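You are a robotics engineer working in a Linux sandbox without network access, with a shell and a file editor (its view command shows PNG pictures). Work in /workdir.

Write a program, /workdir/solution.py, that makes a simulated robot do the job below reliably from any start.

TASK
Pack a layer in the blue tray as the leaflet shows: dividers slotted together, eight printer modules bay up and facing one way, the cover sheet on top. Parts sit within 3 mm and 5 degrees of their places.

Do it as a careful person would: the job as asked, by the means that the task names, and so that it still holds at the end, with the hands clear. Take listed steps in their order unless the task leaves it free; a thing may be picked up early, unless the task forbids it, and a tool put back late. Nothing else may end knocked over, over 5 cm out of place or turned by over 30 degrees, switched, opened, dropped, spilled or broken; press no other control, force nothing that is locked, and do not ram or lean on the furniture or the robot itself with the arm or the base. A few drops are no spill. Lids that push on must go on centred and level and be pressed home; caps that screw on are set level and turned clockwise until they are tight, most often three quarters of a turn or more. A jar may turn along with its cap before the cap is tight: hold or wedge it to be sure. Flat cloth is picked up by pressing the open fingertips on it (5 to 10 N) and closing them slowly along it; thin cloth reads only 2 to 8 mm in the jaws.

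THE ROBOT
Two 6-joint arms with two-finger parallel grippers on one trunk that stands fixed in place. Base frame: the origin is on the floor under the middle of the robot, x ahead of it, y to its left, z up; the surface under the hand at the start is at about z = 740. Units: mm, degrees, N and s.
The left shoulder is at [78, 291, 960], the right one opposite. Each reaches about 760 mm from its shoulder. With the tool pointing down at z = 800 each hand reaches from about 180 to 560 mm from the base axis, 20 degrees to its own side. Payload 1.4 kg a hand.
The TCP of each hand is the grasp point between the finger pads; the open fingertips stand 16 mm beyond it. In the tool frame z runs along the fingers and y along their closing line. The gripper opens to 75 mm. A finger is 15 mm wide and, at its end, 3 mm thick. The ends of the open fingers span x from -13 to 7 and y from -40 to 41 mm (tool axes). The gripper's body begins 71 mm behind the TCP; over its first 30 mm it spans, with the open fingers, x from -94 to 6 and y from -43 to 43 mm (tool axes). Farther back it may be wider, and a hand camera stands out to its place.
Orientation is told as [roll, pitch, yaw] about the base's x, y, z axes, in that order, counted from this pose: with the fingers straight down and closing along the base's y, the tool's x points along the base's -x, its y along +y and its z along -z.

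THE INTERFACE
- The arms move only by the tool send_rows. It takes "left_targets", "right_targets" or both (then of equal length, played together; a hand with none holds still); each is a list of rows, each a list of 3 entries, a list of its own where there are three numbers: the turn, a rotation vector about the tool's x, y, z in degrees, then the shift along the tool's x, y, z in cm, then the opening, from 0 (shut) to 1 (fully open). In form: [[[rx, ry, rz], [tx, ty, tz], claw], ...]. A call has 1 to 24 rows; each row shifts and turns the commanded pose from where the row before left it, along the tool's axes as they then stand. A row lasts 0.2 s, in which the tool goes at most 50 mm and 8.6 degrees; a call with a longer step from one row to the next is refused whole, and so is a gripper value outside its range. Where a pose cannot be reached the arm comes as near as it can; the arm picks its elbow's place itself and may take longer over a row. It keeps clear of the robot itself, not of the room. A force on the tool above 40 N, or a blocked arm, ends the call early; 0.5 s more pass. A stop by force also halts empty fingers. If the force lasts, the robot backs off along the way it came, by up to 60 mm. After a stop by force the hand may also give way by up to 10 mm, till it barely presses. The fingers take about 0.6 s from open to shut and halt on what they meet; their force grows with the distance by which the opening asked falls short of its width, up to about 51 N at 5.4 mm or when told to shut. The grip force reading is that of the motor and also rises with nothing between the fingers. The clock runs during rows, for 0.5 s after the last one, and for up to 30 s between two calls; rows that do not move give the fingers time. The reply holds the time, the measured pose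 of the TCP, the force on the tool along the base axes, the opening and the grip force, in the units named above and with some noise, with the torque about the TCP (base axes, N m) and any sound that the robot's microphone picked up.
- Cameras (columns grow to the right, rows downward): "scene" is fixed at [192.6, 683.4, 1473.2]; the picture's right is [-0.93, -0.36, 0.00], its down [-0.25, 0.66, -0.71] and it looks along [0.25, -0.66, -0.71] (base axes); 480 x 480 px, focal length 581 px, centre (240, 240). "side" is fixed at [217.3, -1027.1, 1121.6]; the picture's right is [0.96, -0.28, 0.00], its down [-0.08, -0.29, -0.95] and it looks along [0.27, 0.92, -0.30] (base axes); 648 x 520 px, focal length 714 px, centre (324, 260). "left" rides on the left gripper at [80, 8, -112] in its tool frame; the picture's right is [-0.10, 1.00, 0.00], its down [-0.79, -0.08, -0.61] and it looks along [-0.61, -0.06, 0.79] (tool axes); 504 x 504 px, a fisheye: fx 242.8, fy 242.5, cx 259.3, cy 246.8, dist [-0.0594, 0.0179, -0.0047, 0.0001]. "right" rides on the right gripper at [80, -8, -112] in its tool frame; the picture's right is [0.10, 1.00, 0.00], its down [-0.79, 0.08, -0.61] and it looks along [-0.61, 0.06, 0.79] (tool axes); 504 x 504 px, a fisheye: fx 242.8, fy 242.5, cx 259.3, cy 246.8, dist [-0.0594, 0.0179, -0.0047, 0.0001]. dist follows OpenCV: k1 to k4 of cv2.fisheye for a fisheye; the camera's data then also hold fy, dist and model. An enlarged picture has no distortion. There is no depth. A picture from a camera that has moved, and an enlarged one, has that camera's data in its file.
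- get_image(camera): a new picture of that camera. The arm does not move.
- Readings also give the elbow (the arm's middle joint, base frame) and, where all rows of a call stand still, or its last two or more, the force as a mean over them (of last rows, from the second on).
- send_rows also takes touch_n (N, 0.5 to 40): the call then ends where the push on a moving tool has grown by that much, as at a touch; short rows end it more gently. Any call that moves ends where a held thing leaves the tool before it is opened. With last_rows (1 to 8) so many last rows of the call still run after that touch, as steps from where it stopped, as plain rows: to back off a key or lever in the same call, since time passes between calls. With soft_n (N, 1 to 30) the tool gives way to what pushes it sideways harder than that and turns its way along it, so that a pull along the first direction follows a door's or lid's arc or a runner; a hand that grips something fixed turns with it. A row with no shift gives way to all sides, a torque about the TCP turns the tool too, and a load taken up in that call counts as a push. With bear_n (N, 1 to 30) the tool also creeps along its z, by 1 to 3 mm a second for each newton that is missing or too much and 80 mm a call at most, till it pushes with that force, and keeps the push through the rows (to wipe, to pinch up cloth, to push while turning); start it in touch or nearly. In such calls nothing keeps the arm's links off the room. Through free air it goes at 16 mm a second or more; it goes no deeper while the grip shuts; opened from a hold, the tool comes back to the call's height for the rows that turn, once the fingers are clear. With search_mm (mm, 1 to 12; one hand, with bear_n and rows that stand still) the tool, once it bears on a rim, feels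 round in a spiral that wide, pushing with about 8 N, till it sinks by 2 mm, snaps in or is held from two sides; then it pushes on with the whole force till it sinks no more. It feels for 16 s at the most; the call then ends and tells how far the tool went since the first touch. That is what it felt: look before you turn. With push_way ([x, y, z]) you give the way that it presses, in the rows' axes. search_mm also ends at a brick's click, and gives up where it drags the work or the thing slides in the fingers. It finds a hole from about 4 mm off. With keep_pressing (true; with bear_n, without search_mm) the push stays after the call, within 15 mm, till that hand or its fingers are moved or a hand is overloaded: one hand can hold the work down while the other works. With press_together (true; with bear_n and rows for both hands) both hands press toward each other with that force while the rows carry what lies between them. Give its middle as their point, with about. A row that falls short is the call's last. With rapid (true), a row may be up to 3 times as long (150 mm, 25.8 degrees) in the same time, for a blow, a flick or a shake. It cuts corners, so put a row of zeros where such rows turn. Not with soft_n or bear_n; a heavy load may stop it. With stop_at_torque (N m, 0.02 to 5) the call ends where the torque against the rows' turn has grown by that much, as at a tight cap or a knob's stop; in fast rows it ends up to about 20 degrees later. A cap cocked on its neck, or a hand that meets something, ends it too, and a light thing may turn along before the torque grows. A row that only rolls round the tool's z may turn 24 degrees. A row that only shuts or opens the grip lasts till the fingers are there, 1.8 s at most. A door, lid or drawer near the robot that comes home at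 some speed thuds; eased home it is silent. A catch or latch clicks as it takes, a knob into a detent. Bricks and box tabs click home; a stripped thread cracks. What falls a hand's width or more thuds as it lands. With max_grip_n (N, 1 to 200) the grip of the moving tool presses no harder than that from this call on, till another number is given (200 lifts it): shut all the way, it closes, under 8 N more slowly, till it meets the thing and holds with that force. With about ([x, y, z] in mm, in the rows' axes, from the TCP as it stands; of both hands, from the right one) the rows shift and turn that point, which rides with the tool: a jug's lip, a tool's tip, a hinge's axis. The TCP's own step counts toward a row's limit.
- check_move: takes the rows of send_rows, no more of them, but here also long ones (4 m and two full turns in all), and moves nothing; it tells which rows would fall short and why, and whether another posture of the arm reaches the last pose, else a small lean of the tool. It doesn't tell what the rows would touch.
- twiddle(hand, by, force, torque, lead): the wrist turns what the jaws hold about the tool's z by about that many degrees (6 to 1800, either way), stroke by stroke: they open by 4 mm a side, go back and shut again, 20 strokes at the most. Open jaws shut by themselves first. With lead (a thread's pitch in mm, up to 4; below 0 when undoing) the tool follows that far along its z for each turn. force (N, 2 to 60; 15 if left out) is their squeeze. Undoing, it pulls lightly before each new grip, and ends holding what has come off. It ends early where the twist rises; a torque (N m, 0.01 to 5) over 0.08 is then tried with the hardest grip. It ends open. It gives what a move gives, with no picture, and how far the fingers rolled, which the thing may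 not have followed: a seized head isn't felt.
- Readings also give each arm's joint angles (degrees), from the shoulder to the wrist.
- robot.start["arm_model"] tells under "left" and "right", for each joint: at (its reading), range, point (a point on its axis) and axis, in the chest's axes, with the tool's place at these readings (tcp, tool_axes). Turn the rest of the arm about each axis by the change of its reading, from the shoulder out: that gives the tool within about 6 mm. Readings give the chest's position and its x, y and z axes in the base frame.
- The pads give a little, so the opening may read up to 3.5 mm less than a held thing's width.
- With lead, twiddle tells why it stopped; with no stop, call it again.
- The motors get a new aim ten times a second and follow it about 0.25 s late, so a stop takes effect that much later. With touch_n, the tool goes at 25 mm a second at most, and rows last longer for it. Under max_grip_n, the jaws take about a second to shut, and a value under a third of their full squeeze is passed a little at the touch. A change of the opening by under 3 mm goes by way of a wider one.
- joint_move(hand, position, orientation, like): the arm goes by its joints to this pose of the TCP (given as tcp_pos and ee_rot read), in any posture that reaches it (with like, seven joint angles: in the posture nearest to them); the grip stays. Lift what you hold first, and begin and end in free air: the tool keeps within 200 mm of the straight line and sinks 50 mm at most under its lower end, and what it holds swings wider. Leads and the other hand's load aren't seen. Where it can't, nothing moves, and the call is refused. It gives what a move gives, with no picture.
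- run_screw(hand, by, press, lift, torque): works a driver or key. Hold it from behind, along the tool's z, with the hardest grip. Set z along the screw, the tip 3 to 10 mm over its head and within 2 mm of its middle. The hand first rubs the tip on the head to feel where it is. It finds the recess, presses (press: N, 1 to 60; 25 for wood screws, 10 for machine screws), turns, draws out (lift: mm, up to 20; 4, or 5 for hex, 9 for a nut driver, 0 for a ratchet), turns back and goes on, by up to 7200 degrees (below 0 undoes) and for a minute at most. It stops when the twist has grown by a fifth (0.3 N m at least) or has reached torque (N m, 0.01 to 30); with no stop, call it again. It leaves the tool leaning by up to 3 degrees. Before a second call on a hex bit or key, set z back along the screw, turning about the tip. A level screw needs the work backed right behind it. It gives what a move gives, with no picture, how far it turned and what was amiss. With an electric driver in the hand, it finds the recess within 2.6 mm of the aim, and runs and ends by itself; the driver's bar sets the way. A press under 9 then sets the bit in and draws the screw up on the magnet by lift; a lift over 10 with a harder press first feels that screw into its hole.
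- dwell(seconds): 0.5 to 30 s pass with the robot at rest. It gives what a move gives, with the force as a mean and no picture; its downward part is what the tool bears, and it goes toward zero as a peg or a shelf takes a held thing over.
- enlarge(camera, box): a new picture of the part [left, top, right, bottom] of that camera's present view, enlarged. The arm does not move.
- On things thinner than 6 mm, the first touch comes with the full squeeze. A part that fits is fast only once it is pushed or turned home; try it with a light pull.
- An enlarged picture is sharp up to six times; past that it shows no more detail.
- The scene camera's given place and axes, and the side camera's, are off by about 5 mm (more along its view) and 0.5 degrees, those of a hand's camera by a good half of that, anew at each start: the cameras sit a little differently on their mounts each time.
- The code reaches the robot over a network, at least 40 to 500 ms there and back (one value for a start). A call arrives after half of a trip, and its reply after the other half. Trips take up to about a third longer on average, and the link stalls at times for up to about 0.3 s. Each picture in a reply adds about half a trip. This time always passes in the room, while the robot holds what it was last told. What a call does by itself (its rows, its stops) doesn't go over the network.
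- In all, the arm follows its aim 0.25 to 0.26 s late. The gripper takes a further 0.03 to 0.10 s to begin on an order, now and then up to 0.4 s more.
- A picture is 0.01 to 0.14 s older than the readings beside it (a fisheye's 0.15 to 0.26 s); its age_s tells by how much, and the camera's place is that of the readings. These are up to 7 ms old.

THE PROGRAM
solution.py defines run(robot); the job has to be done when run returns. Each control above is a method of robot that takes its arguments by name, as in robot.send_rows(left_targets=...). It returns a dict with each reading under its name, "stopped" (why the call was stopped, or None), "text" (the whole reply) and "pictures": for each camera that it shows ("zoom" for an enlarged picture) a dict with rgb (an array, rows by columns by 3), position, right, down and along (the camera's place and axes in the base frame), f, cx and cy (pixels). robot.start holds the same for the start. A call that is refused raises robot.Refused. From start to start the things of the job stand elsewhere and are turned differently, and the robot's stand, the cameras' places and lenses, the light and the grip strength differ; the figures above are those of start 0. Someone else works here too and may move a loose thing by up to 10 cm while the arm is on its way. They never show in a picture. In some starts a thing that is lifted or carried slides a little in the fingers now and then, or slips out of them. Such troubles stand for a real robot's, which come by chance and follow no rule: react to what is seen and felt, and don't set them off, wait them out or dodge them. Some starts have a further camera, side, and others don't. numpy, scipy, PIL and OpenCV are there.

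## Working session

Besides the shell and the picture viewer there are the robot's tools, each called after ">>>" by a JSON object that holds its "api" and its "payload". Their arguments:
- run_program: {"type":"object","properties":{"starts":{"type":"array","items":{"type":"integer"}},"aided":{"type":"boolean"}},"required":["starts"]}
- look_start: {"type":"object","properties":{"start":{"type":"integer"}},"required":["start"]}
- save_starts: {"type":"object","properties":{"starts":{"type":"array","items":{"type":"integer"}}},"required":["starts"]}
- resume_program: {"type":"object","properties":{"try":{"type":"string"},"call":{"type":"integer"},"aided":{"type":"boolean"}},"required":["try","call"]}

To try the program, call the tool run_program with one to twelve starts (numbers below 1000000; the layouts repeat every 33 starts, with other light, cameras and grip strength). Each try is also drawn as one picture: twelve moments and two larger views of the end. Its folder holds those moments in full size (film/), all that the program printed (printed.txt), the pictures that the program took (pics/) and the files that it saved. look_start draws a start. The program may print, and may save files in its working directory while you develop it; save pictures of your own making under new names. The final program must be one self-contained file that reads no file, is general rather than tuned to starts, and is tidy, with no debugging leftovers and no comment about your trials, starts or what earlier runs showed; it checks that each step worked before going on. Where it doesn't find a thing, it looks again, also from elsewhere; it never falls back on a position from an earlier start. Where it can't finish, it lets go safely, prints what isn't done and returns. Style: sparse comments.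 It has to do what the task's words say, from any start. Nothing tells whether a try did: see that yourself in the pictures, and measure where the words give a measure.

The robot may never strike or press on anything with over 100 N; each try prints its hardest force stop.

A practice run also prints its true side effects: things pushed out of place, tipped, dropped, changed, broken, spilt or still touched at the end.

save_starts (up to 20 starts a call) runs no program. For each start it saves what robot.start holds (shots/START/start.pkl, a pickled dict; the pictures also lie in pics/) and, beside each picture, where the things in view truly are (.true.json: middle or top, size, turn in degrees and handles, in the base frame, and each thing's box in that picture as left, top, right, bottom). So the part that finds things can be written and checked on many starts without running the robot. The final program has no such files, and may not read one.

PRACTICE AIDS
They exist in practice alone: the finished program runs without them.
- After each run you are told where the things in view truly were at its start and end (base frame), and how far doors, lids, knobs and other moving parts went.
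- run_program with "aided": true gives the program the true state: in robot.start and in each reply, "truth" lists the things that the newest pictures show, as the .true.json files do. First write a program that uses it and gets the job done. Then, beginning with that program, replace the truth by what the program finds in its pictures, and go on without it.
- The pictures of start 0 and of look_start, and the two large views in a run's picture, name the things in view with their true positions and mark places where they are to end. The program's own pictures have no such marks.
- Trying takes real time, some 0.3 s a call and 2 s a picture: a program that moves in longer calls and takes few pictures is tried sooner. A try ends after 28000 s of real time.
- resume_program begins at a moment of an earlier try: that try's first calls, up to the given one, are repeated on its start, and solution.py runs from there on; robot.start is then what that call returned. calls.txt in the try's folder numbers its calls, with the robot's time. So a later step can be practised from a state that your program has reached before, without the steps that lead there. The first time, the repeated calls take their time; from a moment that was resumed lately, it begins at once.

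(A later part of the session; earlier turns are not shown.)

```bash
cd /workdir; ls; wc -l dev/*.py solution.py; cat build.py; cat dev/x29.py
```

```text
build.py
dev
dev_old
dev_v2
dev_v3
dev_v4
dev_v5
dev_v6
dev_v7
dev_v8
layouts.png
lg
m.png
m19_107.png
m19_120.png
m19_99.png
m2.png
m3.png
mont.py
pics
runs
shots
solution.py
solution_run020.py
solution_run032.py
solution_run033.py
start0
tr
truth.txt
truthtab.py
   377 dev/arm.py
    62 dev/ba_mod.py
    32 dev/base0.py
    39 dev/base1.py
    25 dev/cellfit.py
    16 dev/coverfit.py
    46 dev/dbg.py
     5 dev/ed.py
   200 dev/eyes.py
    74 dev/find.py
    84 dev/fitmod.py
    15 dev/fstat.py
    21 dev/heldfit.py
   208 dev/job.py
    19 dev/k0.py
   201 dev/kin.py
    23 dev/kinerr.py
    34 dev/kinfit.py
     8 dev/layouts.py
    21 dev/lint.py
    17 dev/lk.py
   110 dev/log.py
    39 dev/loosefit.py
    65 dev/mock.py
   477 dev/modules.py
    16 dev/mv.py
    51 dev/plan0.py
    41 dev/refine.py
    86 dev/shapes.py
    22 dev/stripfit.py
   254 dev/strips.py
    28 dev/survfit.py
    14 dev/t.py
   267 dev/vis.py
    49 dev/x1.py
    21 dev/x10.py
    13 dev/x11.py
    42 dev/x12.py
    14 dev/x13.py
    20 dev/x14.py
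    37 dev/x16.py
    11 dev/x17.py
    45 dev/x18.py
    27 dev/x19.py
    14 dev/x20.py
     9 dev/x21.py
    10 dev/x22.py
    17 dev/x23.py
    30 dev/x24.py
    11 dev/x25.py
     6 dev/x26.py
    31 dev/x27.py
    16 dev/x28.py
     2 dev/x29.py
    18 dev/x3.py
    20 dev/x4.py
    10 dev/x5.py
    16 dev/x6.py
    11 dev/x7.py
    20 dev/x8.py
    15 dev/x9.py
  2257 solution.py
  5789 total
"""python build.py [final] [state=path] [extra=file]"""
import sys,re,base64
final='final' in sys.argv;opt=dict(a.split('=') for a in sys.argv[1:] if '=' in a)
out=[] if final else [open('dev/log.py').read()]
if 'state' in opt: out.append('_STATE = %r\n'%base64.b64encode(open(opt['state'],'rb').read()))
for p in ['kin','vis','shapes','arm','find','eyes','strips','modules','job']+([opt['extra']] if 'extra' in opt else []):
    L=[]
    for l in open(f'dev/{p}.py').read().split('\n'):
        if l.endswith('# dev') and (final or re.match(r'from \w+ import \*',l)): continue
        if l.endswith('  # final'):
            if not final: continue
            l=l[:-9]
        L.append(l)
    out.append('\n'.join(L).strip('\n')+'\n')
open('solution.py','w').write('\n\n'.join(out))
_DROPS.update(MODULE=(0.3, 3, (2.5, 9)), COVER=(0.6, 1, (2.5, 8)))
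_DEV['cap'] = 2000
```

```bash
cd /workdir; cat dev/job.py; cat dev/log.py
```

```text
from modules import *  # dev

COVER_SEAT, COVER_TOP = frame([0, 0, 37]), TABLE + 38
COVER_IN_HAND = (1.0, 1.0, 1.5, 2, 2, 1)


def cover_grips():
    """Pinches of the bridge between the holes, or else of the strip between a hole and a long edge."""
    spots = [(0, 0, 90, 24, 0)] + [(x, y, 0, 64, 12) for x in (-24, 24) for y in (-44, 44)]
    grips = []
    for (x, y, yaw, width, cost), flip, tilt in itertools.product(spots, (0, 180), range(0, 36, 5)):
        tool = frame([x, y, 0], rz(yaw + flip)) @ pinch([0.11 * tilt - 2, 0, -2.8 - 0.075 * tilt], 0, tilt)
        grips.append(Grip(tool, tool, width, cost + 0.3 * abs(tilt - 20)))
    return grips


class Job(Modules):
    """The whole job: each step is tried again, after a new look, when it runs into trouble."""

    def __init__(self, robot):
        super().__init__(robot)
        self.cover = None

    def find_cover(self):
        self.cover = Body(COVER, frame([*(self.tray.pose[:2, 3] - [60, 305]), COVER_TOP - 1.5]))
        self.look_for(self.right, self.cover, COVER_TOP, "cover")
        self.things.append(self.cover)
        note("cover", versus(self.cover, "cover sheet"))  # dev

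    def find_fallen_cover(self):
        """Finds the cover again near where it left the fingers, at whatever height and slope."""
        arm, cover = self.right, self.cover
        self.vantage(arm, np.r_[cover.pose[:2, 3], TABLE + 20], 300, 70)
        view = arm.picture()
        guesses = [self.search(arm, view, COVER, TABLE + height, cover.pose[:2, 3], 150)[0][1] for height in (38, 20, 3)]
        if not self.choose([view], cover, guesses, {cover: (10, 10, 10, 5, 5, 3)}, WIDE, 0.5, 0.85, "fallen"):
            raise Trouble("the cover was not found")
        self.things.append(cover)

    def cover_seat(self, held):
        """The half turn of the cover on the tray that the arm does best, and its comfort there."""
        seats = [COVER_SEAT @ frame(R=rz(a)) for a in (0, 180)]
        ends = [self.tray.pose @ seat @ held for seat in seats]
        rooms = [comfort(self.right, T, self.right.above(T)) for T in ends]
        return seats[int(np.argmax(rooms))], max(rooms)

    def plan_cover(self):
        arm, best = self.right, (np.inf, None)
        for grip in cover_grips():
            T = self.cover.world @ grip.taken
            room = min(comfort(arm, T, arm.above(T)), self.cover_seat(grip.held)[1])
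            cost = grip.cost + 2 * max(12 - room, 0)
            if room > 3.5 and cost < best[0]:
                best = cost, grip
        if best[1] is None:
            raise Trouble("the cover is out of reach")
        return best[1]

    def pick_cover(self):
        arm, cover = self.right, self.cover
        cover.put_on(None)
        if cover not in self.things:
            self.find_fallen_cover()
        for attempt in range(4):
            grip, before = self.plan_cover(), cover.pose
            arm.jaws(grip.thickness + 21)
            arm.travel(arm.above(cover.pose @ grip.taken, 55))
            if not self.relocate(arm, cover, cover.pose[2, 3] + 1.5):
                self.look_for(arm, cover, cover.pose[2, 3] + 1.5, "cover")
            elif np.linalg.norm(untwist(inv(before) @ cover.pose)) < 12:
                break
        else:
            raise Trouble("the cover does not stay in view")
        arm.line(lifted(cover.pose @ grip.taken, 14))
        self.study([arm.picture()], {cover: flat(2, 0.7), arm.hand: HAND_SIGMA}, NEAR, "holes")
        T = cover.pose @ grip.taken
        arm.trim(lifted(T, 12), gauge(TIPS, (2, 2, 3, 1.5, 2, 1.5)), 3)
        arm.line(T, step=5, free=False)
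        arm.trim(T, gauge(TIPS, (2, 2.5, 0.9, 1.2, 2, 1.5)), 3, free=False)
        arm.jaws(0)
        note("   gripped", arm.width, untwist(inv(T) @ arm.pose), cover.shares, versus(cover, "cover sheet"))  # dev
        if abs(arm.width - grip.thickness) > 7:
            raise Trouble("the cover was missed")
        arm.grasp(cover, inv(arm.pose) @ cover.pose)
        arm.line(lifted(arm.pose, 15), step=5, free=False)
        if not self.choose([arm.picture()], cover, [cover.pose], {cover: (3, 3, 2, 3, 3, 3)}, NEAR, 0.55, tag="held"):
            arm.put_back()
            raise Trouble("the cover does not sit in the fingers as it should")

    def watch_cover(self, seat, sigma=COVER_IN_HAND, hand=HAND_SIGMA, radii=NEAR):
        """The cover's twist from its seat, as both cameras show it; of the tray it leaves the foot, as a check."""
        tray = self.tray
        tray.shaded = True
        self.study(self.both_views(self.cover), {tray: flat(0.2, 0.06), self.right.hand: hand, self.cover: sigma}, radii, "cover")
        tray.shaded = False
        note("   cover", untwist(inv(tray.pose @ seat) @ self.cover.world), self.cover.shares, tray.shares, in_tray("cover sheet"))  # dev
        if self.cover.score < 0.4 or tray.shares[1] < 0.35:
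            raise Trouble("the cover or the tray was lost from sight")
        return untwist(inv(tray.pose @ seat) @ self.cover.world)

    def put_cover(self):
        """Holds the cover aside while the left camera finds the tray, then lays it on."""
        arm, cover = self.right, self.cover
        seat = self.cover_seat(inv(cover.pose))[0]

        def goal(height, aside=0):
            return self.tray.pose @ frame([aside, -0.15 * aside, height]) @ seat @ inv(cover.pose)
        arm.line(arm.above(arm.pose, max(TABLE + 85 - arm.lowest(arm.pose), 1)), free=False)
        waits = [goal(50, aside) for aside in (260, 200, 140)] + [arm.above(arm.taken_at, 50)]
        arm.travel(max(waits, key=lambda T: min(comfort(arm, T), 5)))
        self.post_watcher(self.tray.pose @ seat, 138, [ik(arm.side, goal(height)) for height in (45, 0)])
        arm.travel(goal(45), insist=False)
        self.watch_cover(seat, (2, 2, 2, 5, 5, 2), WATCHER_SIGMA, WIDE)
        arm.line(goal(9), step=8)
        for attempt in range(7):
            miss = self.watch_cover(seat)
            if np.linalg.norm(miss[:2]) < 0.8 + 0.2 * attempt and abs(miss[5]) < 0.8 and miss[2] < 3 + 0.3 * attempt:
                break
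            if attempt > 2:
                arm.line(goal(6), step=4, free=False)
            arm.trim(goal(2), gauge(cover.pose, (0.6, 0.6, 1.0, 0.8, 0.4, 0.4)), 4, free=False)
        arm.release(arm.width + 14, self.tray)
        arm.line(lifted(arm.pose, 15), step=5, free=False)
        arm.line(arm.above(arm.pose, 30), free=False)
        return seat

    def place_cover(self):
        if self.right.held is None:
            self.left.park(False)
            self.pick_cover()
        miss = self.watch_cover(self.put_cover(), (3, 3, 1, 1, 1, 2))
        if np.linalg.norm(miss[:2]) > 2.2 or abs(miss[2]) > 3 or np.linalg.norm(miss[3:]) > 2:
            raise Trouble("the cover does not sit in its place")

    def check_cells(self):
        """Looks at every packed module once more."""
        for x in (82, -82):
            arm = self.overlook(apply(self.tray.pose, box((x - 78, x + 78), (-25, 62), (35,))))
            self.find_tray(arm)
            for index in [i for i in self.packed if CELLS[i][0, 3] * x > 0]:
                self.glance(arm, index, 2.4)

    def recover(self):
        """Frees the arms after a trouble, and looks for what has left the fingers."""
        for arm in self.arms:
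            if not arm.synced:
                arm.sync()
            lost = arm.held if arm.width < 0.7 else None
            if lost:
                arm.release(20)
                self.things.remove(lost)
            elif arm.held is None and arm.claw == 0:
                arm.jaws(arm.width + 12)
            arm.rise()
            if lost and lost.shape is MODULE:
                self.survey([lost.pose[:2, 3]])

    def persist(self, step, *args):
        for attempt in range(8):
            try:
                if attempt:
                    self.recover()
                return step(*args)
            except (Trouble, self.robot.Refused) as trouble:
                reason = str(trouble)
                note("TROUBLE", step.__name__, args, reason)  # dev
                dev_trouble(reason)  # dev
        raise Trouble(reason)

    def withdraw(self):
        """Puts back whatever is held where it was taken, and brings the arms clear."""
        for arm in self.arms:
            if arm.held:
                arm.put_back()
            arm.rise()
        for arm in self.arms:
            arm.park(False)


def run(robot):
    robot = Spy(robot)  # dev
    job = Job(robot)  # final
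    job, first = dev_begin(robot)  # dev
    steps = [("finding the tray", job.calibrate_arms), ("finding the modules", job.survey, (), 3),
             ("finding the cover", job.find_cover), ("finding the dividers", job.find_rack), ("reaching the tray", job.draw_tray)]
    steps += [(f"divider {i + 1}", job.place_divider, i) for i in range(len(SEATS))]
    steps += [(f"module {i + 1}", job.fill_cell, i) for i in range(len(CELLS))]
    steps += [("checking the modules", job.check_cells)]
    steps += [(f"checking module {i + 1}", job.fill_cell, i, 2.7) for i in range(len(CELLS))]
    steps += [("the cover", job.place_cover)]
    for i, (name, *step) in enumerate(steps):
        if i < first or dev_skip(job, i): continue  # dev
        note("STEP", name); save_state(job, i)  # dev
        try:
            job.persist(*step)
        except Trouble as trouble:
            print(f"Not done ({trouble}):", ", ".join(name for name, *_ in steps[i:]))
            break
        except Exception: dev_crash(); break  # dev
    for index in job.packed:
        if not job.sits_well(index):
            print(f"Not done: module {index + 1} sits off its place.")
    _DEV["cap"] = 1e9  # dev
    try:
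        job.persist(job.withdraw)
    except Trouble as trouble:
        print(f"The arms could not be brought clear ({trouble}).")
    dev_end()  # dev
import pickle, os, time as _time
import numpy as np, cv2
np.set_printoptions(precision=2, suppress=True, linewidth=200)
_DEV = dict(n=0, robot=None, calls=0, clock=0, t0=_time.time(), truth=None, cap=2300, troubles=[])
def note(*a):
    with open('log.txt', 'a') as f:
        print('[%d %.0f]' % (_DEV['calls'], _DEV['clock']), *[round(x, 2) if isinstance(x, float) else x for x in a], file=f)
class Spy:
    def __init__(s, r): s._r = r; _DEV['start'] = r.start; s.start = r.start; s.Refused = r.Refused; _DEV['truth'] = r.start.get('truth')
    def __getattr__(s, k):
        f = getattr(s._r, k)
        def call(**a):
            if _DEV['clock'] > _DEV['cap'] or _time.time() - _DEV['t0'] > _DEV['cap'] * 2.1: raise RuntimeError('dev cap')
            _DEV['calls'] += 1
            r = forced(f, a) if k == 'send_rows' and _DROPS else f(**a); _DEV['clock'] = r.get('clock', _DEV['clock'])
            if r.get('truth'): _DEV['truth'] = r['truth']
            if 'sound' in r.get('text', '').lower() or 'thud' in r.get('text', '') : note('SOUND', [l for l in r['text'].splitlines() if 'sound' in l.lower() or 'thud' in l])
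            return r
        return call
_DROPS = {}
def forced(f, a):
    """practice only: lets go of what is carried, to try the recovery"""
    job = _DEV.get('job'); (key, rows), = a.items(); arm = job and getattr(job, key[:-8])
    if not arm or not arm.held: return f(**a)
    rng = _DEV.setdefault('rng', np.random.default_rng(int(abs(_DEV['start']['left_tcp_pos'][0] * 1000 + _DEV['start']['right_tcp_pos'][1] * 77))))
    if _DEV.get('grasp') is not arm.taken_at:
        name = NAMES[id(arm.held.shape)]; p, most, span = _DROPS.get(name, (0, 0, (0, 1))); done = _DEV.setdefault('dropped', {})
        _DEV['grasp'] = arm.taken_at; _DEV['drop'] = _DEV['clock'] + rng.uniform(*span) if rng.random() < p and done.get(name, 0) < most else 1e9
    k = max(int((_DEV['drop'] - _DEV['clock']) / 0.2), 0)
    if k >= len(rows): return f(**a)
    name = NAMES[id(arm.held.shape)]; _DEV['dropped'][name] = _DEV['dropped'].get(name, 0) + 1; _DEV['drop'] = 1e9; still = [[0, 0, 0], [0, 0, 0]]
    f(**{key: rows[:k] + [r[:2] + [(arm.width + 14) / 75] for r in (rows[k:] + [still, still])[:3]]})
    r = dict(f(**{key: [still + [0.0]]})); _DEV['calls'] += 1; r['stopped'] = 'forced drop'; r['text'] = 'forced drop'
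    note('FORCED', name, arm.side, arm.pose[:3, 3]); return r
def keep(tag, views, bodies, before, free, measured, radii, **state):
    os.makedirs('looks', exist_ok=True); _DEV['n'] += 1
    allb = []
    for b in list(bodies) + [v.camera for v in views] + list(free):
        for c in b.lineage():
            if c not in allb: allb.append(c)
    pics = [dict(v.pic, cam=allb.index(v.camera), mat=v.mat, rgb=cv2.imencode('.jpg', np.asarray(v.pic['rgb'])[..., ::-1], [1, 98, cv2.IMWRITE_JPEG_SAMPLING_FACTOR, cv2.IMWRITE_JPEG_SAMPLING_FACTOR_444])[1]) for v in views]
    B = [dict(name=NAMES.get(id(b.shape)), pose=b.pose, before=before.get(b, b.pose), on=allb.index(b.on) if b.on else None, sigma=free.get(b), measured=b in measured, shaded=b.shaded, drawn=b in bodies) for b in allb]
    pickle.dump(dict(tag=tag, pics=pics, bodies=B, radii=radii, truth=_DEV['truth'], call=_DEV['calls'], **state), open('looks/%03d_%s.pkl' % (_DEV['n'], tag), 'wb'))
    return _DEV['n']
def trace(*a):
    with open('moves.pkl', 'ab') as f: pickle.dump(a, f)
def truths(name): return [t for t in _DEV['truth'] or [] if name in t['name']]
def _T(t): return frame(t['centre'], rz(t['yaw']))
def versus(b, name):
    ts = truths(name)
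    if not ts: return ''
    W = b.world; t = min(ts, key=lambda t: np.linalg.norm(W[:3, 3] - t['centre']))
    return 'vs truth %s yaw %.1f tilt %s' % (W[:3, 3] - t['centre'], (yaw_of(W) - t['yaw'] + 90) % 180 - 90, t['tilt'])
def in_tray(name):
    tr = truths('layer tray')
    if not tr: return ''
    T = frame(np.subtract(tr[0]['centre'], [0, 0, 11]), rz(tr[0]['yaw'] % 180 - 180))
    return ' '.join('%s/%d/%d' % (apply(inv(T), t['centre']).round(0), wrap(t['yaw'] - yaw_of(T)), t['tilt']) for t in truths(name) if np.all(np.abs(apply(inv(T), t['centre'])[:2]) < (175, 80)))
def dev_trouble(r): _DEV['troubles'].append(r)
def dev_end():
    tr = truths('layer tray'); txt = ''
    if tr:
        y0 = tr[0]['yaw'] % 180 - 180; ds = [t for t in truths('divider') if np.linalg.norm(np.subtract(t['centre'], tr[0]['centre'])) < 90]
        y0 += np.clip(np.mean([0] + [(t['yaw'] - y0 + 45) % 90 - 45 for t in ds]), -0.5, 0.5)
        T = frame(np.subtract(tr[0]['centre'], [0, 0, 11]), rz(y0))
        for name, places in (('divider', SEATS), ('printer', [frame([0, 0.4, 0]) @ c for c in CELLS]), ('cover sheet', [COVER_SEAT])):
            e = [min(np.linalg.norm(apply(inv(T), t['centre']) - P[:3, 3]) for P in places) for t in truths(name)]
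            txt += ' %s %s' % (name[0].upper(), np.array([x for x in e if x < 40]).round(1))
    print('t %d wall %d troubles %d' % (_DEV['clock'], _time.time() - _DEV['t0'], len(_DEV['troubles'])), txt)
_STATE = None
def save_state(job, i):
    table = []; ids = {}
    def enc(o):
        if isinstance(o, Shape): return ('@shape', NAMES[id(o)])
        if o is job.robot: return ('@robot',)
        if isinstance(o, View): return ('@view', o.mat)
        if isinstance(o, (Body, Arm, Scene, Floor)):
            if id(o) not in ids:
                ids[id(o)] = k = len(table); table.append(None)
                table[k] = (type(o).__name__, {a: enc(v) for a, v in vars(o).items() if a != 'reply'})
            return ('@obj', ids[id(o)])
        if isinstance(o, set): return ('@set', [enc(v) for v in o])
        if isinstance(o, (list, tuple)): return [enc(v) for v in o]
        if isinstance(o, dict): return {k: enc(v) for k, v in o.items()}
        return o
    enc(job); os.makedirs('states', exist_ok=True)
    import zlib
    lens = {a.side: {k: v for k, v in a.lens.pic.items() if k != 'rgb'} for a in job.arms}
    open('states/%02d_call%d.z' % (i, _DEV['calls']), 'wb').write(zlib.compress(pickle.dumps((i, table, lens))))
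def load_state(robot):
    import zlib, base64
    i, table, lens = pickle.loads(zlib.decompress(base64.b64decode(_STATE)))
    objs = [object.__new__(globals()[n]) for n, _ in table]
    shapes = {v: next(o for o in list(globals().values()) + list(FINGERS.values()) if id(o) == k) for k, v in NAMES.items()}
    def dec(o):
        if isinstance(o, tuple) and o[0] == '@set': return {dec(v) for v in o[1]}
        if isinstance(o, tuple): return shapes[o[1]] if o[0] == '@shape' else robot if o[0] == '@robot' else o[1] if o[0] == '@view' else objs[o[1]]
        if isinstance(o, list): return [dec(v) for v in o]
        if isinstance(o, dict): return {k: dec(v) for k, v in o.items()}
        return o
    for o, (_, d) in zip(objs, table): vars(o).update({k: dec(v) for k, v in d.items()})
    for a in objs[0].arms: a.lens = View(dict(lens[a.side], rgb=np.zeros((504, 504, 3))), a.camera, a.lens)
    return objs[0], i
def dev_begin(robot):
    job, i = load_state(robot) if _STATE else (Job(robot), 0)
    _DEV['job'] = job
    return job, i
def dev_crash():
    import traceback; note(traceback.format_exc()); print('CRASH', traceback.format_exc()[-300:])
def dev_skip(job, i): return False
```

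```bash
cd /workdir; cat dev/modules.py
```

```text
from strips import *  # dev

CELLS = [frame([x, y - 0.4, 20]) for y in (35, -35) for x in (123, 41, -41, -123)]
# A module rests upright or tipped on its head; one that has fallen may lean on something.
RESTS, LEANS, BAR = (np.eye(3), rx(-24)), (rx(22), ry(18), ry(-18)), np.array([0, 23, 14.8])
LOOKOUTS = ((430, 190), (660, 150), (330, -60), (280, 250), (620, 350), (620, -10), (430, 380), (240, 60))
FINGERTIPS = box((-7, 5.3), (-3, 3), (16,))
PATIENT = (12, 8, 5, 5, 3, 3, 1.8, 1.2)
SLIDES = [(0, 4, 0), (0, 0, 16), (0, 0, -16), (0, 6, 20), (0, 6, -20), (4, 0, 0), (-4, 0, 0), (9, 0, 0), (-9, 0, 0)]

Wall = collections.namedtuple("Wall", "angle distance thickness depth near cost")
Grip = collections.namedtuple("Grip", "held taken thickness cost")
Move = collections.namedtuple("Move", "cost arm module grip")
# A module's side plates, head and lip: the way each faces, how low it is pinched for a cell, how far off its middle at most.
WALLS = (Wall(0, 33.3, 3.5, 7, 5, 0), Wall(180, 33.3, 3.5, 7, 5, 0), Wall(90, 18.8, 15, 6.5, 15, 3), Wall(270, 27.8, 1.6, 5, 15, 8))


def wall_grip(wall, heading, tilt, height, along, lean=0, skew=0):
    """A pinch of a wall, as held and as taken: taken at a lean or askew, the module swings into line."""
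    along = -8.5 * math.cos(math.radians(wall.angle)) + heading * along
    rise = 5.5 * abs(math.sin(math.radians(tilt)))
    tip = frame(R=rz(wall.angle)) @ frame([wall.distance, along, height + rise])
    low = max(height - lean / 14, (wall.thickness / 2 + 13) * math.sin(math.radians(lean)) - 12.5)
    slant = frame([0, 0, low - height + rise * (math.cos(math.radians(lean)) - 1)], rz(skew) @ ry(lean))
    tool = pinch([0, 0, 0], 90 * heading, tilt)
    cost = wall.cost + 0.1 * abs(tilt - 10) + 1.0 * max(tilt - 38, 0) + lean * (0.4 + wall.thickness / 25) + 0.3 * abs(skew)
    return Grip(tip @ tool, tip @ slant @ tool, wall.thickness, cost)


PINCHES = list(itertools.product(WALLS, (1, -1), (-15, 0, 10, 20, 30, 38, 44, 49)))
CELL_GRIPS = [wall_grip(wall, heading, tilt, wall.depth, 0.2 * tilt - 4.3) for wall, heading, tilt in PINCHES]
RELAY_GRIPS = [wall_grip(wall, heading, tilt, 1.5, 0.2 * tilt - 4.3) for wall, heading, tilt in PINCHES]
FAR_GRIPS = [wall_grip(wall, heading, tilt, 1.5, -wall.near, lean, skew) for wall, heading, tilt in PINCHES if tilt > 0
             for lean in (0, 15, 24, 31, 38, 44, 50) for skew in (0, 15, -15, 30, -30)]


def underside(T):
    return apply(T, np.vstack(MODULE.parts))[:, 2].min()


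def restings(T, eye, tilts, floor=TABLE + 1):
    """The poses on a floor, at these tilts, in which a module's white bar shows where it does at T."""
    sight = apply(T, BAR) - eye
    for tilt in tilts:
        pose = frame(R=rz(yaw_of(T)) @ tilt)
        bar = apply(lifted(pose, floor - underside(pose)), BAR)
        yield frame(eye + sight * (bar[2] - eye[2]) / sight[2] - apply(pose, BAR)) @ pose


def hand_points(opening):
    """Points on the fingers, the hand's body and its camera."""
    rings = ((16, -7, 3), (3, -18, 5), (-10, -30, 8), (-32, -50, 17), (-60, -94, 27))
    points = [box((back, (back + 5) / 2, 5), np.outer((-1, 1), (opening / 2, opening / 2 + thick)).ravel(), (z,))
              for z, back, thick in rings]
    body = [box((-96, -44, 8), (-50, 0, 50), (-66, -100)), box((-82, -6), (-38, 38), (-170, -240)),
            box((40, 72, 100), (-22, 22), (-134, -106))]
    return np.vstack(points + body)


class Modules(Dividers):
    """Brings the modules to their cells, by way of a free spot on the table where one grip cannot do it."""

    def __init__(self, robot):
        super().__init__(robot)
        self.packed, self.measured, self.corrections = {}, set(), [0] * len(CELLS)
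        self.snags = []

    @property
    def modules(self):
        return [b for b in self.things if b.shape is MODULE]

    @property
    def loose(self):
        return [b for b in self.modules if b not in self.packed.values()]

    def map_floor(self, arm, view):
        floor = self.floor
        maps, _ = overhead(view, arm.riders, floor.middle, floor.reach, TABLE, floor.cell)
        floor.bare |= maps["mat"] + maps["tan"] > 0.6
        floor.seen |= maps["seen"] > 0
        for body in self.modules + [self.tray]:
            rows, columns = floor.index(apply(body.world, body.shape.bounds + 10 * np.sign(body.shape.bounds)))
            cv2.fillConvexPoly(floor.bare, cv2.convexHull(np.c_[columns, rows].astype(np.int32)), 1)
        tall = cv2.morphologyEx(floor.seen & (1 - floor.bare), cv2.MORPH_OPEN, np.ones((8, 8), np.uint8))
        for corner in (self.tray.pose[:2, 3] + [0, 220], np.array([STAND.bounds[-1, 0] + 40, 1000])):
            row, column = floor.index(corner)
            tall[:row + 1, :column] = 0
        floor.headroom = np.minimum(cv2.distanceTransform(1 - tall, cv2.DIST_L2, 3), 20) * floor.cell

    def fit_module(self, views, module, guesses, free, tag=""):
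        """The score of a module's best fit; a weak one is tried to either side too, as grey brackets mimic the bar's ends."""
        module.shaded = False
        if not self.choose(views, module, guesses, free, PATIENT, 0.4, 0.8, tag):
            return 0.0
        if module.score < 0.8:
            self.choose(views, module, [module.pose @ frame([x, 0, 0]) for x in (4, -4)], free, FINE, module.score, 0.8, tag)
        return module.score

    def sight_loose(self, arm, module, known=False):
        """Fits a module that rests on the table; a known one needs less proof where it was, and more elsewhere."""
        view, eye, start = arm.picture(module.corners, 0.12), arm.camera.world[:3, 3], module.pose

        def guesses():
            yield start
            yield from restings(start, eye, RESTS)
            yield from restings(self.search(arm, view, MODULE, TABLE + 30, start[:2, 3], 30)[0][1], eye, RESTS + LEANS)
            if not known:
                yield from restings(start @ frame(BAR, rz(180)) @ frame(-BAR), eye, RESTS)
        score = self.fit_module([view], module, guesses(), {module: (8, 8, 4, 6, 5, 8)}, "module")
        shift = untwist(inv(start) @ module.pose)
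        stayed = np.linalg.norm(shift[:3]) < 22 and np.linalg.norm(shift[3:]) < 12
        if score < (0.51 if not known else 0.45 if stayed else 0.72):
            module.pose = start
            return False
        gap = underside(module.pose) - (TABLE + 1)
        note("   lift", -gap)  # dev
        lift = frame([0, 0, -gap if gap < 10 else 0])
        module.pose = lift @ module.pose
        if known:
            arm.correct(lift @ arm.drift)
        return True

    def sight_seated(self, arm, views, module, shifts):
        """Fits a module that stands in the tray by its white parts, from guesses shifted sideways."""
        guesses = [level(module.pose, 20) @ frame([x, 0, 0]) for x in shifts]
        free = {module: (3, 3, 0.3, 0.5, 0.5, 4), self.tray: flat(3, 1), arm.hand: HAND_SIGMA}
        module.shaded = True
        return self.choose(views, module, guesses, free, NEAR[1:], 0.66, 0.92, "packed")

    def sight_in_tray(self, arm, module):
        """Fits a module in the tray: as seated, or else as lying askew in a cell or on the dividers."""
        views, start, eye = arm.closeup(module), module.pose, apply(inv(self.tray.pose), arm.camera.world[:3, 3])
        if self.sight_seated(arm, views, module, (0, 4, -4)):
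            return True
        guesses = [start, *restings(start, eye, RESTS[1:] + LEANS, 5), *restings(start, eye, RESTS, 24)]
        if self.fit_module(views, module, guesses, {module: (6, 6, 6, 9, 9, 9), self.tray: flat(3, 1), arm.hand: HAND_SIGMA}, "askew") > 0.55:
            return True
        module.pose = start
        return False

    def fit_held(self, arm):
        """Follows a small slide of the module between the pads; returns the view and the sigma of such a slide."""
        module = arm.held
        view, across = arm.picture(module.corners, 0.12), np.abs(module.pose[1, :3])
        module.shaded, between_pads = False, np.r_[4 - 3.5 * across, 3 + 4 * across]
        self.study([view], {module: between_pads}, NEAR, "held")
        return view, between_pads

    def held_fast(self, arm):
        """Whether the module shows in the fingers about as it did, or else beyond doubt."""
        module, start, before = arm.held, arm.held.pose, arm.held.corners
        self.fit_held(arm)
        note("   held", apply(inv(module.pose), TIPS[:3, 3]), untwist(inv(start) @ module.pose), module.shares)  # dev
        if module.score > (0.45 if np.linalg.norm(module.corners - before, axis=1).max() < 3 else 0.78):
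            return True
        module.pose = start
        return False

    def sight_held(self, arm, least=0.7, others=()):
        """Finds, over the open table, how the module has slid and swung in the fingers; tells whether it shows there."""
        module, start = arm.held, arm.held.pose
        view, between_pads = self.fit_held(arm)
        slides = [TIPS @ twist([x, 0, z, 0, swing, 0]) @ inv(TIPS) @ start for x, z, swing in SLIDES]
        if module.score < 0.4:
            module.pose = start
        for guesses, sigma, radii in ((slides, between_pads, NEAR), ([start, *others], (5, 5, 5, 9, 9, 9), PATIENT)):
            if module.score < 0.68:
                self.choose([view], module, guesses, {module: sigma}, radii, max(module.score + 0.12, least), 0.8, "slid")
        note("   held", apply(inv(module.pose), TIPS[:3, 3]), untwist(inv(start) @ module.pose), module.shares)  # dev
        return module.score > 0.5 and MODULE.distance(apply(inv(module.pose), [[0, 0, 13]]))[0] < 5

    def survey(self, places=(), least=1):
        """Looks for the loose modules afresh, from one place after another till all are accounted for."""
        lost = [b for b in self.loose if b not in (self.left.held, self.right.held)]
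        self.things = [b for b in self.things if b not in lost]
        for count, (x, y) in enumerate([*places, *LOOKOUTS], 1):
            arm = self.left if y > -20 else self.right
            self.vantage(arm, np.array([x, y, TABLE]), 360, 58)
            view = arm.picture()
            for merit, T in self.search(arm, view, MODULE, TABLE + 30, (x, y), 290, 12):
                sight = apply(inv(arm.camera.world), T[:3, 3])
                if merit > 0.72 and np.abs(sight[:2]).max() < 1.15 * sight[2] and T[1, 3] > self.tray.pose[1, 3] - 330:
                    self.consider(arm, Body(MODULE, T))
            self.map_floor(arm, view)
            if len(self.modules) >= len(CELLS) and count >= least:
                return

    def consider(self, arm, module):
        """Takes a close look at what may be a module, and adds it to the known things if it is a new one."""
        def new():
            return all(np.linalg.norm(b.world[:3, 3] - module.world[:3, 3]) > 42 for b in self.modules)

        def within(x, y):
            return np.all(np.abs(apply(inv(self.tray.pose), module.pose[:3, 3])[:2]) < (x, y))
        if not new():
            return
        if within(195, 100) and self.relocate(arm, self.tray, TABLE + 22) and within(170, 75):
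            module.put_on(self.tray)
        if (self.sight_in_tray if module.on else self.sight_loose)(arm, module) and new():
            self.things.append(module)
        note("candidate", module.world[:2, 3], module in self.things, module.score, math.degrees(math.acos(module.pose[2, 2])), versus(module, "printer"))  # dev

    def obstacles(self, *ignored):
        bodies = [b for b in self.things if b not in ignored and b.on not in (self.left.hand, self.right.hand)]
        frames = np.array([inv(b.world @ frame(b.shape.bounds.mean(0))) for b in bodies] + [np.eye(4)])
        return frames, np.array([np.ptp(b.shape.bounds, axis=0) / 2 for b in bodies] + [(2000, 2000, TABLE)])

    def around(self, module, in_tray):
        """What the hand has to keep clear of when it takes or leaves a module."""
        return self.obstacles(module, *[b for b in self.things if in_tray and b.shape in (TRAY, LONG, SHORT)])

    def strain(self, arm, T, opening, obstacles):
        """The cost of a tool pose, for nearness to the arm's limits and to other things."""
        q = ik(arm.side, T)
        if margin(q) < 0:
            return np.inf
        points, (frames, halves) = apply(T, hand_points(opening)), obstacles
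        local = points @ frames[:, :3, :3].transpose(0, 2, 1) + frames[:, None, :3, 3]
        clearance = (np.abs(local) - halves[:, None]).max(2).min()
        room = comfort(arm, T, arm.above(T)) if clearance > 2.5 else -1
        if room < 3.5:
            return np.inf
        cramped = self.floor.cramps(points, 125)
        snagged = sum(np.linalg.norm(untwist(snag @ T)) < 20 for snag in self.snags)
        limits = 0.8 * max(15 - room, 0) + 2 * max(8 - room, 0) + 0.6 * max(50 - q[2], 0)
        return limits + 2 * max(9 - clearance, 0) + 25 * (cramped + snagged)

    def endings(self, index, module=None):
        """The ways in which an arm can hold a module in a cell."""
        obstacles, cell = self.around(module, True), self.tray.pose @ CELLS[index]
        options = [(arm, grip) for arm in self.arms for grip in CELL_GRIPS]
        moves = [Move(grip.cost + self.strain(arm, cell @ grip.held, grip.thickness + 5, obstacles), arm, None, grip)
                 for arm, grip in options]
        return sorted((m for m in moves if m.cost < np.inf), key=lambda m: m.cost)

    def takings(self, module, pose, moves):
        """Those of the moves that can begin with the module at a pose, with that cost added."""
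        obstacles, gap = self.around(module, module.on is self.tray), 8 if module.on is self.tray else 20
        moves = [m._replace(module=module, cost=m.cost + self.strain(m.arm, pose @ m.grip.taken, m.grip.thickness + gap, obstacles))
                 for m in moves]
        return sorted((m for m in moves if m.cost < np.inf), key=lambda m: m.cost)

    def free_spots(self, module):
        """Bare places between the arms, the handiest first."""
        bare = cv2.distanceTransform(self.floor.bare, cv2.DIST_L2, 3) * self.floor.cell
        points = box(np.arange(250, 560, 15), np.arange(-200, 330, 15), (TABLE + 16.5,))
        frames, halves = self.obstacles(module)
        local = points @ frames[:-1, :3, :3].transpose(0, 2, 1) + frames[:-1, None, :3, 3]
        room = np.linalg.norm(np.maximum(np.abs(local) - halves[:-1, None], 0)[..., :2], axis=2).min(0)
        cost = np.linalg.norm(points[:, :2] - [350, -20], axis=1) + 4 * np.maximum(75 - room, 0)
        spots = []
        for i in np.argsort(cost):
            if room[i] > 54 and bare[self.floor.index(points[i])] > 36 and all(np.linalg.norm(points[i] - s) > 50 for s in spots):
                spots.append(points[i])
        return spots[:8]

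    def plan_relay(self, beginnings, endings):
        """The best of these moves of one module to a free spot from which one of the endings can take it."""
        module, best = beginnings[0].module, (np.inf, None, None)
        obstacles, probe = self.around(module, False), module.on
        module.on = None
        for rank, spot in enumerate(self.free_spots(module)):
            for yaw in range(0, 360, 20):
                place = frame(spot, rz(yaw))
                onward = min([m.cost for m in self.takings(module, place, endings)] + [90 + abs(wrap(yaw + 70)) / 10]) + 1.5 * rank
                for move in beginnings:
                    if onward + move.cost < best[0]:
                        cost = onward + move.cost + self.strain(move.arm, place @ move.grip.held, move.grip.thickness + 12, obstacles)
                        best = min(best, (cost, move, place), key=lambda option: option[0])
        module.on = probe
        return best

    def beginnings(self, modules, grips):
        """For each module that these grips can take, its best moves."""
        options = [Move(grip.cost, arm, None, grip) for arm in self.arms for grip in grips]
        return sorted(filter(None, (self.takings(b, b.world, options)[:24] for b in modules)), key=lambda moves: moves[0].cost)

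    def plan_move(self, index):
        """The next move toward filling a cell, and the place where it leaves the module."""
        cell, misplaced = Body(None, CELLS[index], self.tray), self.packed.get(index)
        endings = self.endings(index, misplaced)
        if not endings:
            raise Trouble("a cell is out of reach")
        for arm in self.arms:
            if arm.held:
                move = Move(0, arm, arm.held, Grip(inv(arm.held.pose), None, arm.width, 0))
                if self.strain(arm, cell.world @ move.grip.held, arm.width + 5, self.around(arm.held, True)) < np.inf:
                    return move, cell
                _, move, place = self.plan_relay([move], endings[:10])
                if move:
                    return move, Body(None, place)
                arm.put_back()
        modules = [misplaced] if misplaced else [b for b in self.loose if b.on] or self.loose
        direct = sorted((m for b in modules for m in self.takings(b, b.world, endings)[:1]), key=lambda m: m.cost)
        best = (direct[0].cost - 8, direct[0], cell) if direct else (np.inf, None, None)
        if best[0] < endings[0].cost + 6:
            return best[1:]
        for grips in (RELAY_GRIPS, FAR_GRIPS):
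            for moves in self.beginnings(modules, grips):
                cost, move, place = self.plan_relay(moves, endings[:10])
                if move:
                    best = min(best, (cost, move, Body(None, place)), key=lambda option: option[0])
                    break
            if best[1] and best[1].cost < 35:
                break
        if best[1] is None:
            raise Trouble("no module can be brought to its cell")
        return best[1:]

    def forget(self, module):
        self.packed = {i: b for i, b in self.packed.items() if b is not module}

    def find_tray(self, arm):
        """Brings the tray's place up to date; tells whether it was about where it had been."""
        before = self.tray.pose
        if self.relocate(arm, self.tray, TABLE + 22):
            return np.linalg.norm(untwist(inv(before) @ self.tray.pose)) < 15
        self.look_for(arm, self.tray, TABLE + 22, "tray")
        return False

    def hover(self, arm, module, grip, opening):
        """Brings the open fingers over a module, and finds its place from there."""
        for attempt in range(4):
            before = module.world
            arm.travel(arm.above(before @ grip.taken))
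            if module.on:
                if not self.find_tray(arm):
                    continue
            elif not self.sight_loose(arm, module, known=True):
                self.survey([before[:2, 3]])
                break
            note("   at module", untwist(inv(before) @ module.world), module.shares, versus(module, "printer"))  # dev
            if self.strain(arm, module.world @ grip.taken, opening, self.around(module, module.on is not None)) == np.inf:
                raise Trouble("a module needs another grip")
            if np.linalg.norm(untwist(inv(before) @ module.world)) < 14:
                return
        raise Trouble("a module was not where it had been")

    def pick_module(self, arm, module, grip):
        opening, aslant = grip.thickness + (8 if module.on else 20), not np.allclose(grip.held, grip.taken)
        arm.jaws(opening)
        self.snags.append(inv(module.world @ grip.taken))
        self.hover(arm, module, grip, opening)
        T = module.world @ grip.taken
        self.snags[-1] = inv(T)
        self.measured.discard(module)
        arm.line(lifted(T, 15))
        arm.trim(lifted(T, 15), gauge(TIPS, (2.5, 1.2 if module.on else 3, 3, 2, 2, 2)), 3)
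        arm.line(T, step=6, free=False)
        arm.trim(T, gauge(TIPS, (2.5, 3, 1.2, 2, 2, 2)), 3, free=False)
        miss = untwist(inv(T) @ arm.pose) * [1, 0, 1, 0, 1, 0]
        if apply(arm.pose, TIPS[:3, 3])[2] > apply(T, TIPS[:3, 3])[2] + (8 if aslant else 5):
            raise Trouble("the fingers do not get down to a module")
        arm.jaws(0)
        note("   gripped", arm.width, untwist(inv(T) @ arm.pose))  # dev
        if not (0.9 < arm.width < opening - 3 if aslant else 0.55 * grip.thickness < arm.width < 1.15 * grip.thickness + 4):
            raise Trouble("a module was missed")
        self.forget(module)
        stood, rise = inv(arm.pose) @ module.world, 32 if module.on else 15
        arm.grasp(module, inv(grip.held @ twist(miss)))
        arm.line(lifted(arm.pose, rise), step=6, free=False)
        if not self.sight_held(arm, 0.55, [between(module.pose, stood, s) for s in (0.33, 0.66, 1) if aslant]):
            arm.put_back()
            raise Trouble("a module does not sit in the fingers as it should")
        self.snags.pop()

    def watch_module(self, arm, cell, pinched):
        """The held module's twist from its cell, as new pictures show it, starting from its pose as pinched."""
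        module = arm.held
        views = arm.closeup(module)
        module.pose, module.shaded = pinched, module.world[2, 3] < TABLE + 36
        self.study(views, {module: (1, 1, 1, 2, 2, 2), self.tray: flat(3, 1), arm.hand: HAND_SIGMA}, NEAR[1:], "watch")
        note("   watch", untwist(inv(cell.world) @ module.world), "in hand", untwist(inv(pinched) @ module.pose), module.shares, self.tray.shares)  # dev
        if self.tray.shares.mean() < 0.45:
            raise Trouble("the tray was lost from sight")
        return untwist(inv(cell.world) @ module.world)

    def put_module(self, arm, place):
        module = arm.held

        def goal(height):
            return place.world @ frame([0, 0, height]) @ inv(module.pose)
        for attempt in range(3):
            arm.travel(arm.above(goal(0)))
            if not place.on or self.find_tray(arm):
                break
        if place.on is None:
            self.sight_held(arm)
            arm.line(goal(12))
            arm.line(goal(-1), step=5, free=False)
        elif not self.lower_into_cell(arm, place, goal):
            self.snags.append(inv(arm.taken_at))
            arm.put_back()
            raise Trouble("a module has to be taken anew")
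        arm.release(arm.width + (6 if place.on else 12), place.on)
        arm.line(lifted(arm.pose, 14), step=5, free=False)
        arm.line(arm.above(arm.pose, 25), free=False)

    def lower_into_cell(self, arm, cell, goal):
        """Tries to lower the module till it all but stands; the fingertips stay above the dividers, which they would push off."""
        module = arm.held

        def tips(T):
            return apply(inv(self.tray.pose) @ T, FINGERTIPS)[:, 2].min() - (SEAT + 11)
        for attempt in range(2):
            if attempt:
                arm.line(goal(28), step=8, free=False)
            if not self.held_fast(arm):
                return False
            pinched = module.pose
            if attempt:
                self.watch_module(arm, cell, pinched)
            arm.line(goal(28), step=8)
            arm.trim(goal(28), gauge(module.pose, (1.2, 1.2, 3, 1.2, 1.2, 1.2)), 3)
            height = max(2.4 - tips(goal(0)), 1.5)
            arm.line(goal(height + 1), step=6, free=False)
            for trial in range(5):
                miss = self.watch_module(arm, cell, pinched)
                if miss[2] > height + 8:
                    break
                note("   tips", tips(arm.pose), height)  # dev
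                centred = np.linalg.norm(miss[:2]) < 1.2 + 0.2 * trial and np.abs(miss[3:]).max() < 2.5 + 0.3 * trial
                if centred and tips(arm.pose) > 1 and miss[2] < height + 2.2 or trial == 4 and miss[2] < height + 4:
                    return True
                arm.trim(goal(height), gauge(module.pose, (0.7, 0.7, 1.0, 1.3, 1.3, 1.3)), 3, free=False)
        return False

    def inspect(self, module):
        """Measures a module in the tray from above; one that does not show well keeps its place, unless that is bare."""
        self.measured.add(module)
        arm = self.overlook(module.corners[1::2])
        self.find_tray(arm)
        if not self.sight_in_tray(arm, module):
            maps, _ = overhead(arm.lens, arm.riders, module.world[:2, 3], 12, TABLE + 26, 3.0)
            note("   unseen", (maps["blue"] + maps["tan"]).mean())  # dev
            if module in self.loose or (maps["blue"] + maps["tan"]).mean() > 0.5:
                self.forget(module)
                self.survey([module.world[:2, 3]])
        for index in self.packed: self.packed[index] is module and note("   packed", index, untwist(inv(CELLS[index]) @ module.pose), "moved [0 0]", module.shares, in_tray("printer"))  # dev

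    def glance(self, arm, index, allowed):
        """Looks at a packed module from where the arm stands; it counts as measured if it clearly sits well."""
        module = self.packed[index]
        self.measured.discard(module)
        before, seated = module.pose, self.sight_seated(arm, arm.closeup(module), module, (0,))
        note("   packed", index, untwist(inv(CELLS[index]) @ module.pose), "moved", untwist(inv(before) @ module.pose)[:2], module.shares, in_tray("printer"), seated, module.seen)  # dev
        if seated and module.score > 0.75 and module.seen > 110 and self.sits_well(index, allowed):
            self.measured.add(module)
        else:
            module.pose = before

    def sits_well(self, index, allowed=3.0):
        miss = untwist(inv(CELLS[index]) @ self.packed[index].pose)
        return np.linalg.norm(miss[:2]) < allowed and abs(miss[2]) < 2.8 and np.linalg.norm(miss[3:]) < 4.2

    def fill_cell(self, index, allowed=2.2):
        """Moves modules till the cell holds one that sits well; each correction is judged a little more leniently."""
        for attempt in range(8):
            for module in self.modules:
                if module.on is self.tray and module not in self.measured and module in self.things:
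                    self.inspect(module)
            if index in self.packed:
                if self.sits_well(index, min(allowed + 0.25 * self.corrections[index], 2.9)) or self.corrections[index] > 4:
                    return
                self.corrections[index] += 1
            elif not self.loose:
                self.survey()
            move, place = self.plan_move(index)
            arm = move.arm
            note("MOVE", index, arm.side, "cell" if place.on else "relay", move.cost, move.module.world[:3, 3], yaw_of(move.module.world), "grip", move.grip.thickness, move.grip.cost, place.world[:3, 3])  # dev
            if arm.held is None:
                self.pick_module(arm, move.module, move.grip)
            self.put_module(arm, place)
            if place.on:
                self.packed[index] = move.module
                self.glance(arm, index, 1.9)
        raise Trouble("a module does not come to sit in its place")
```

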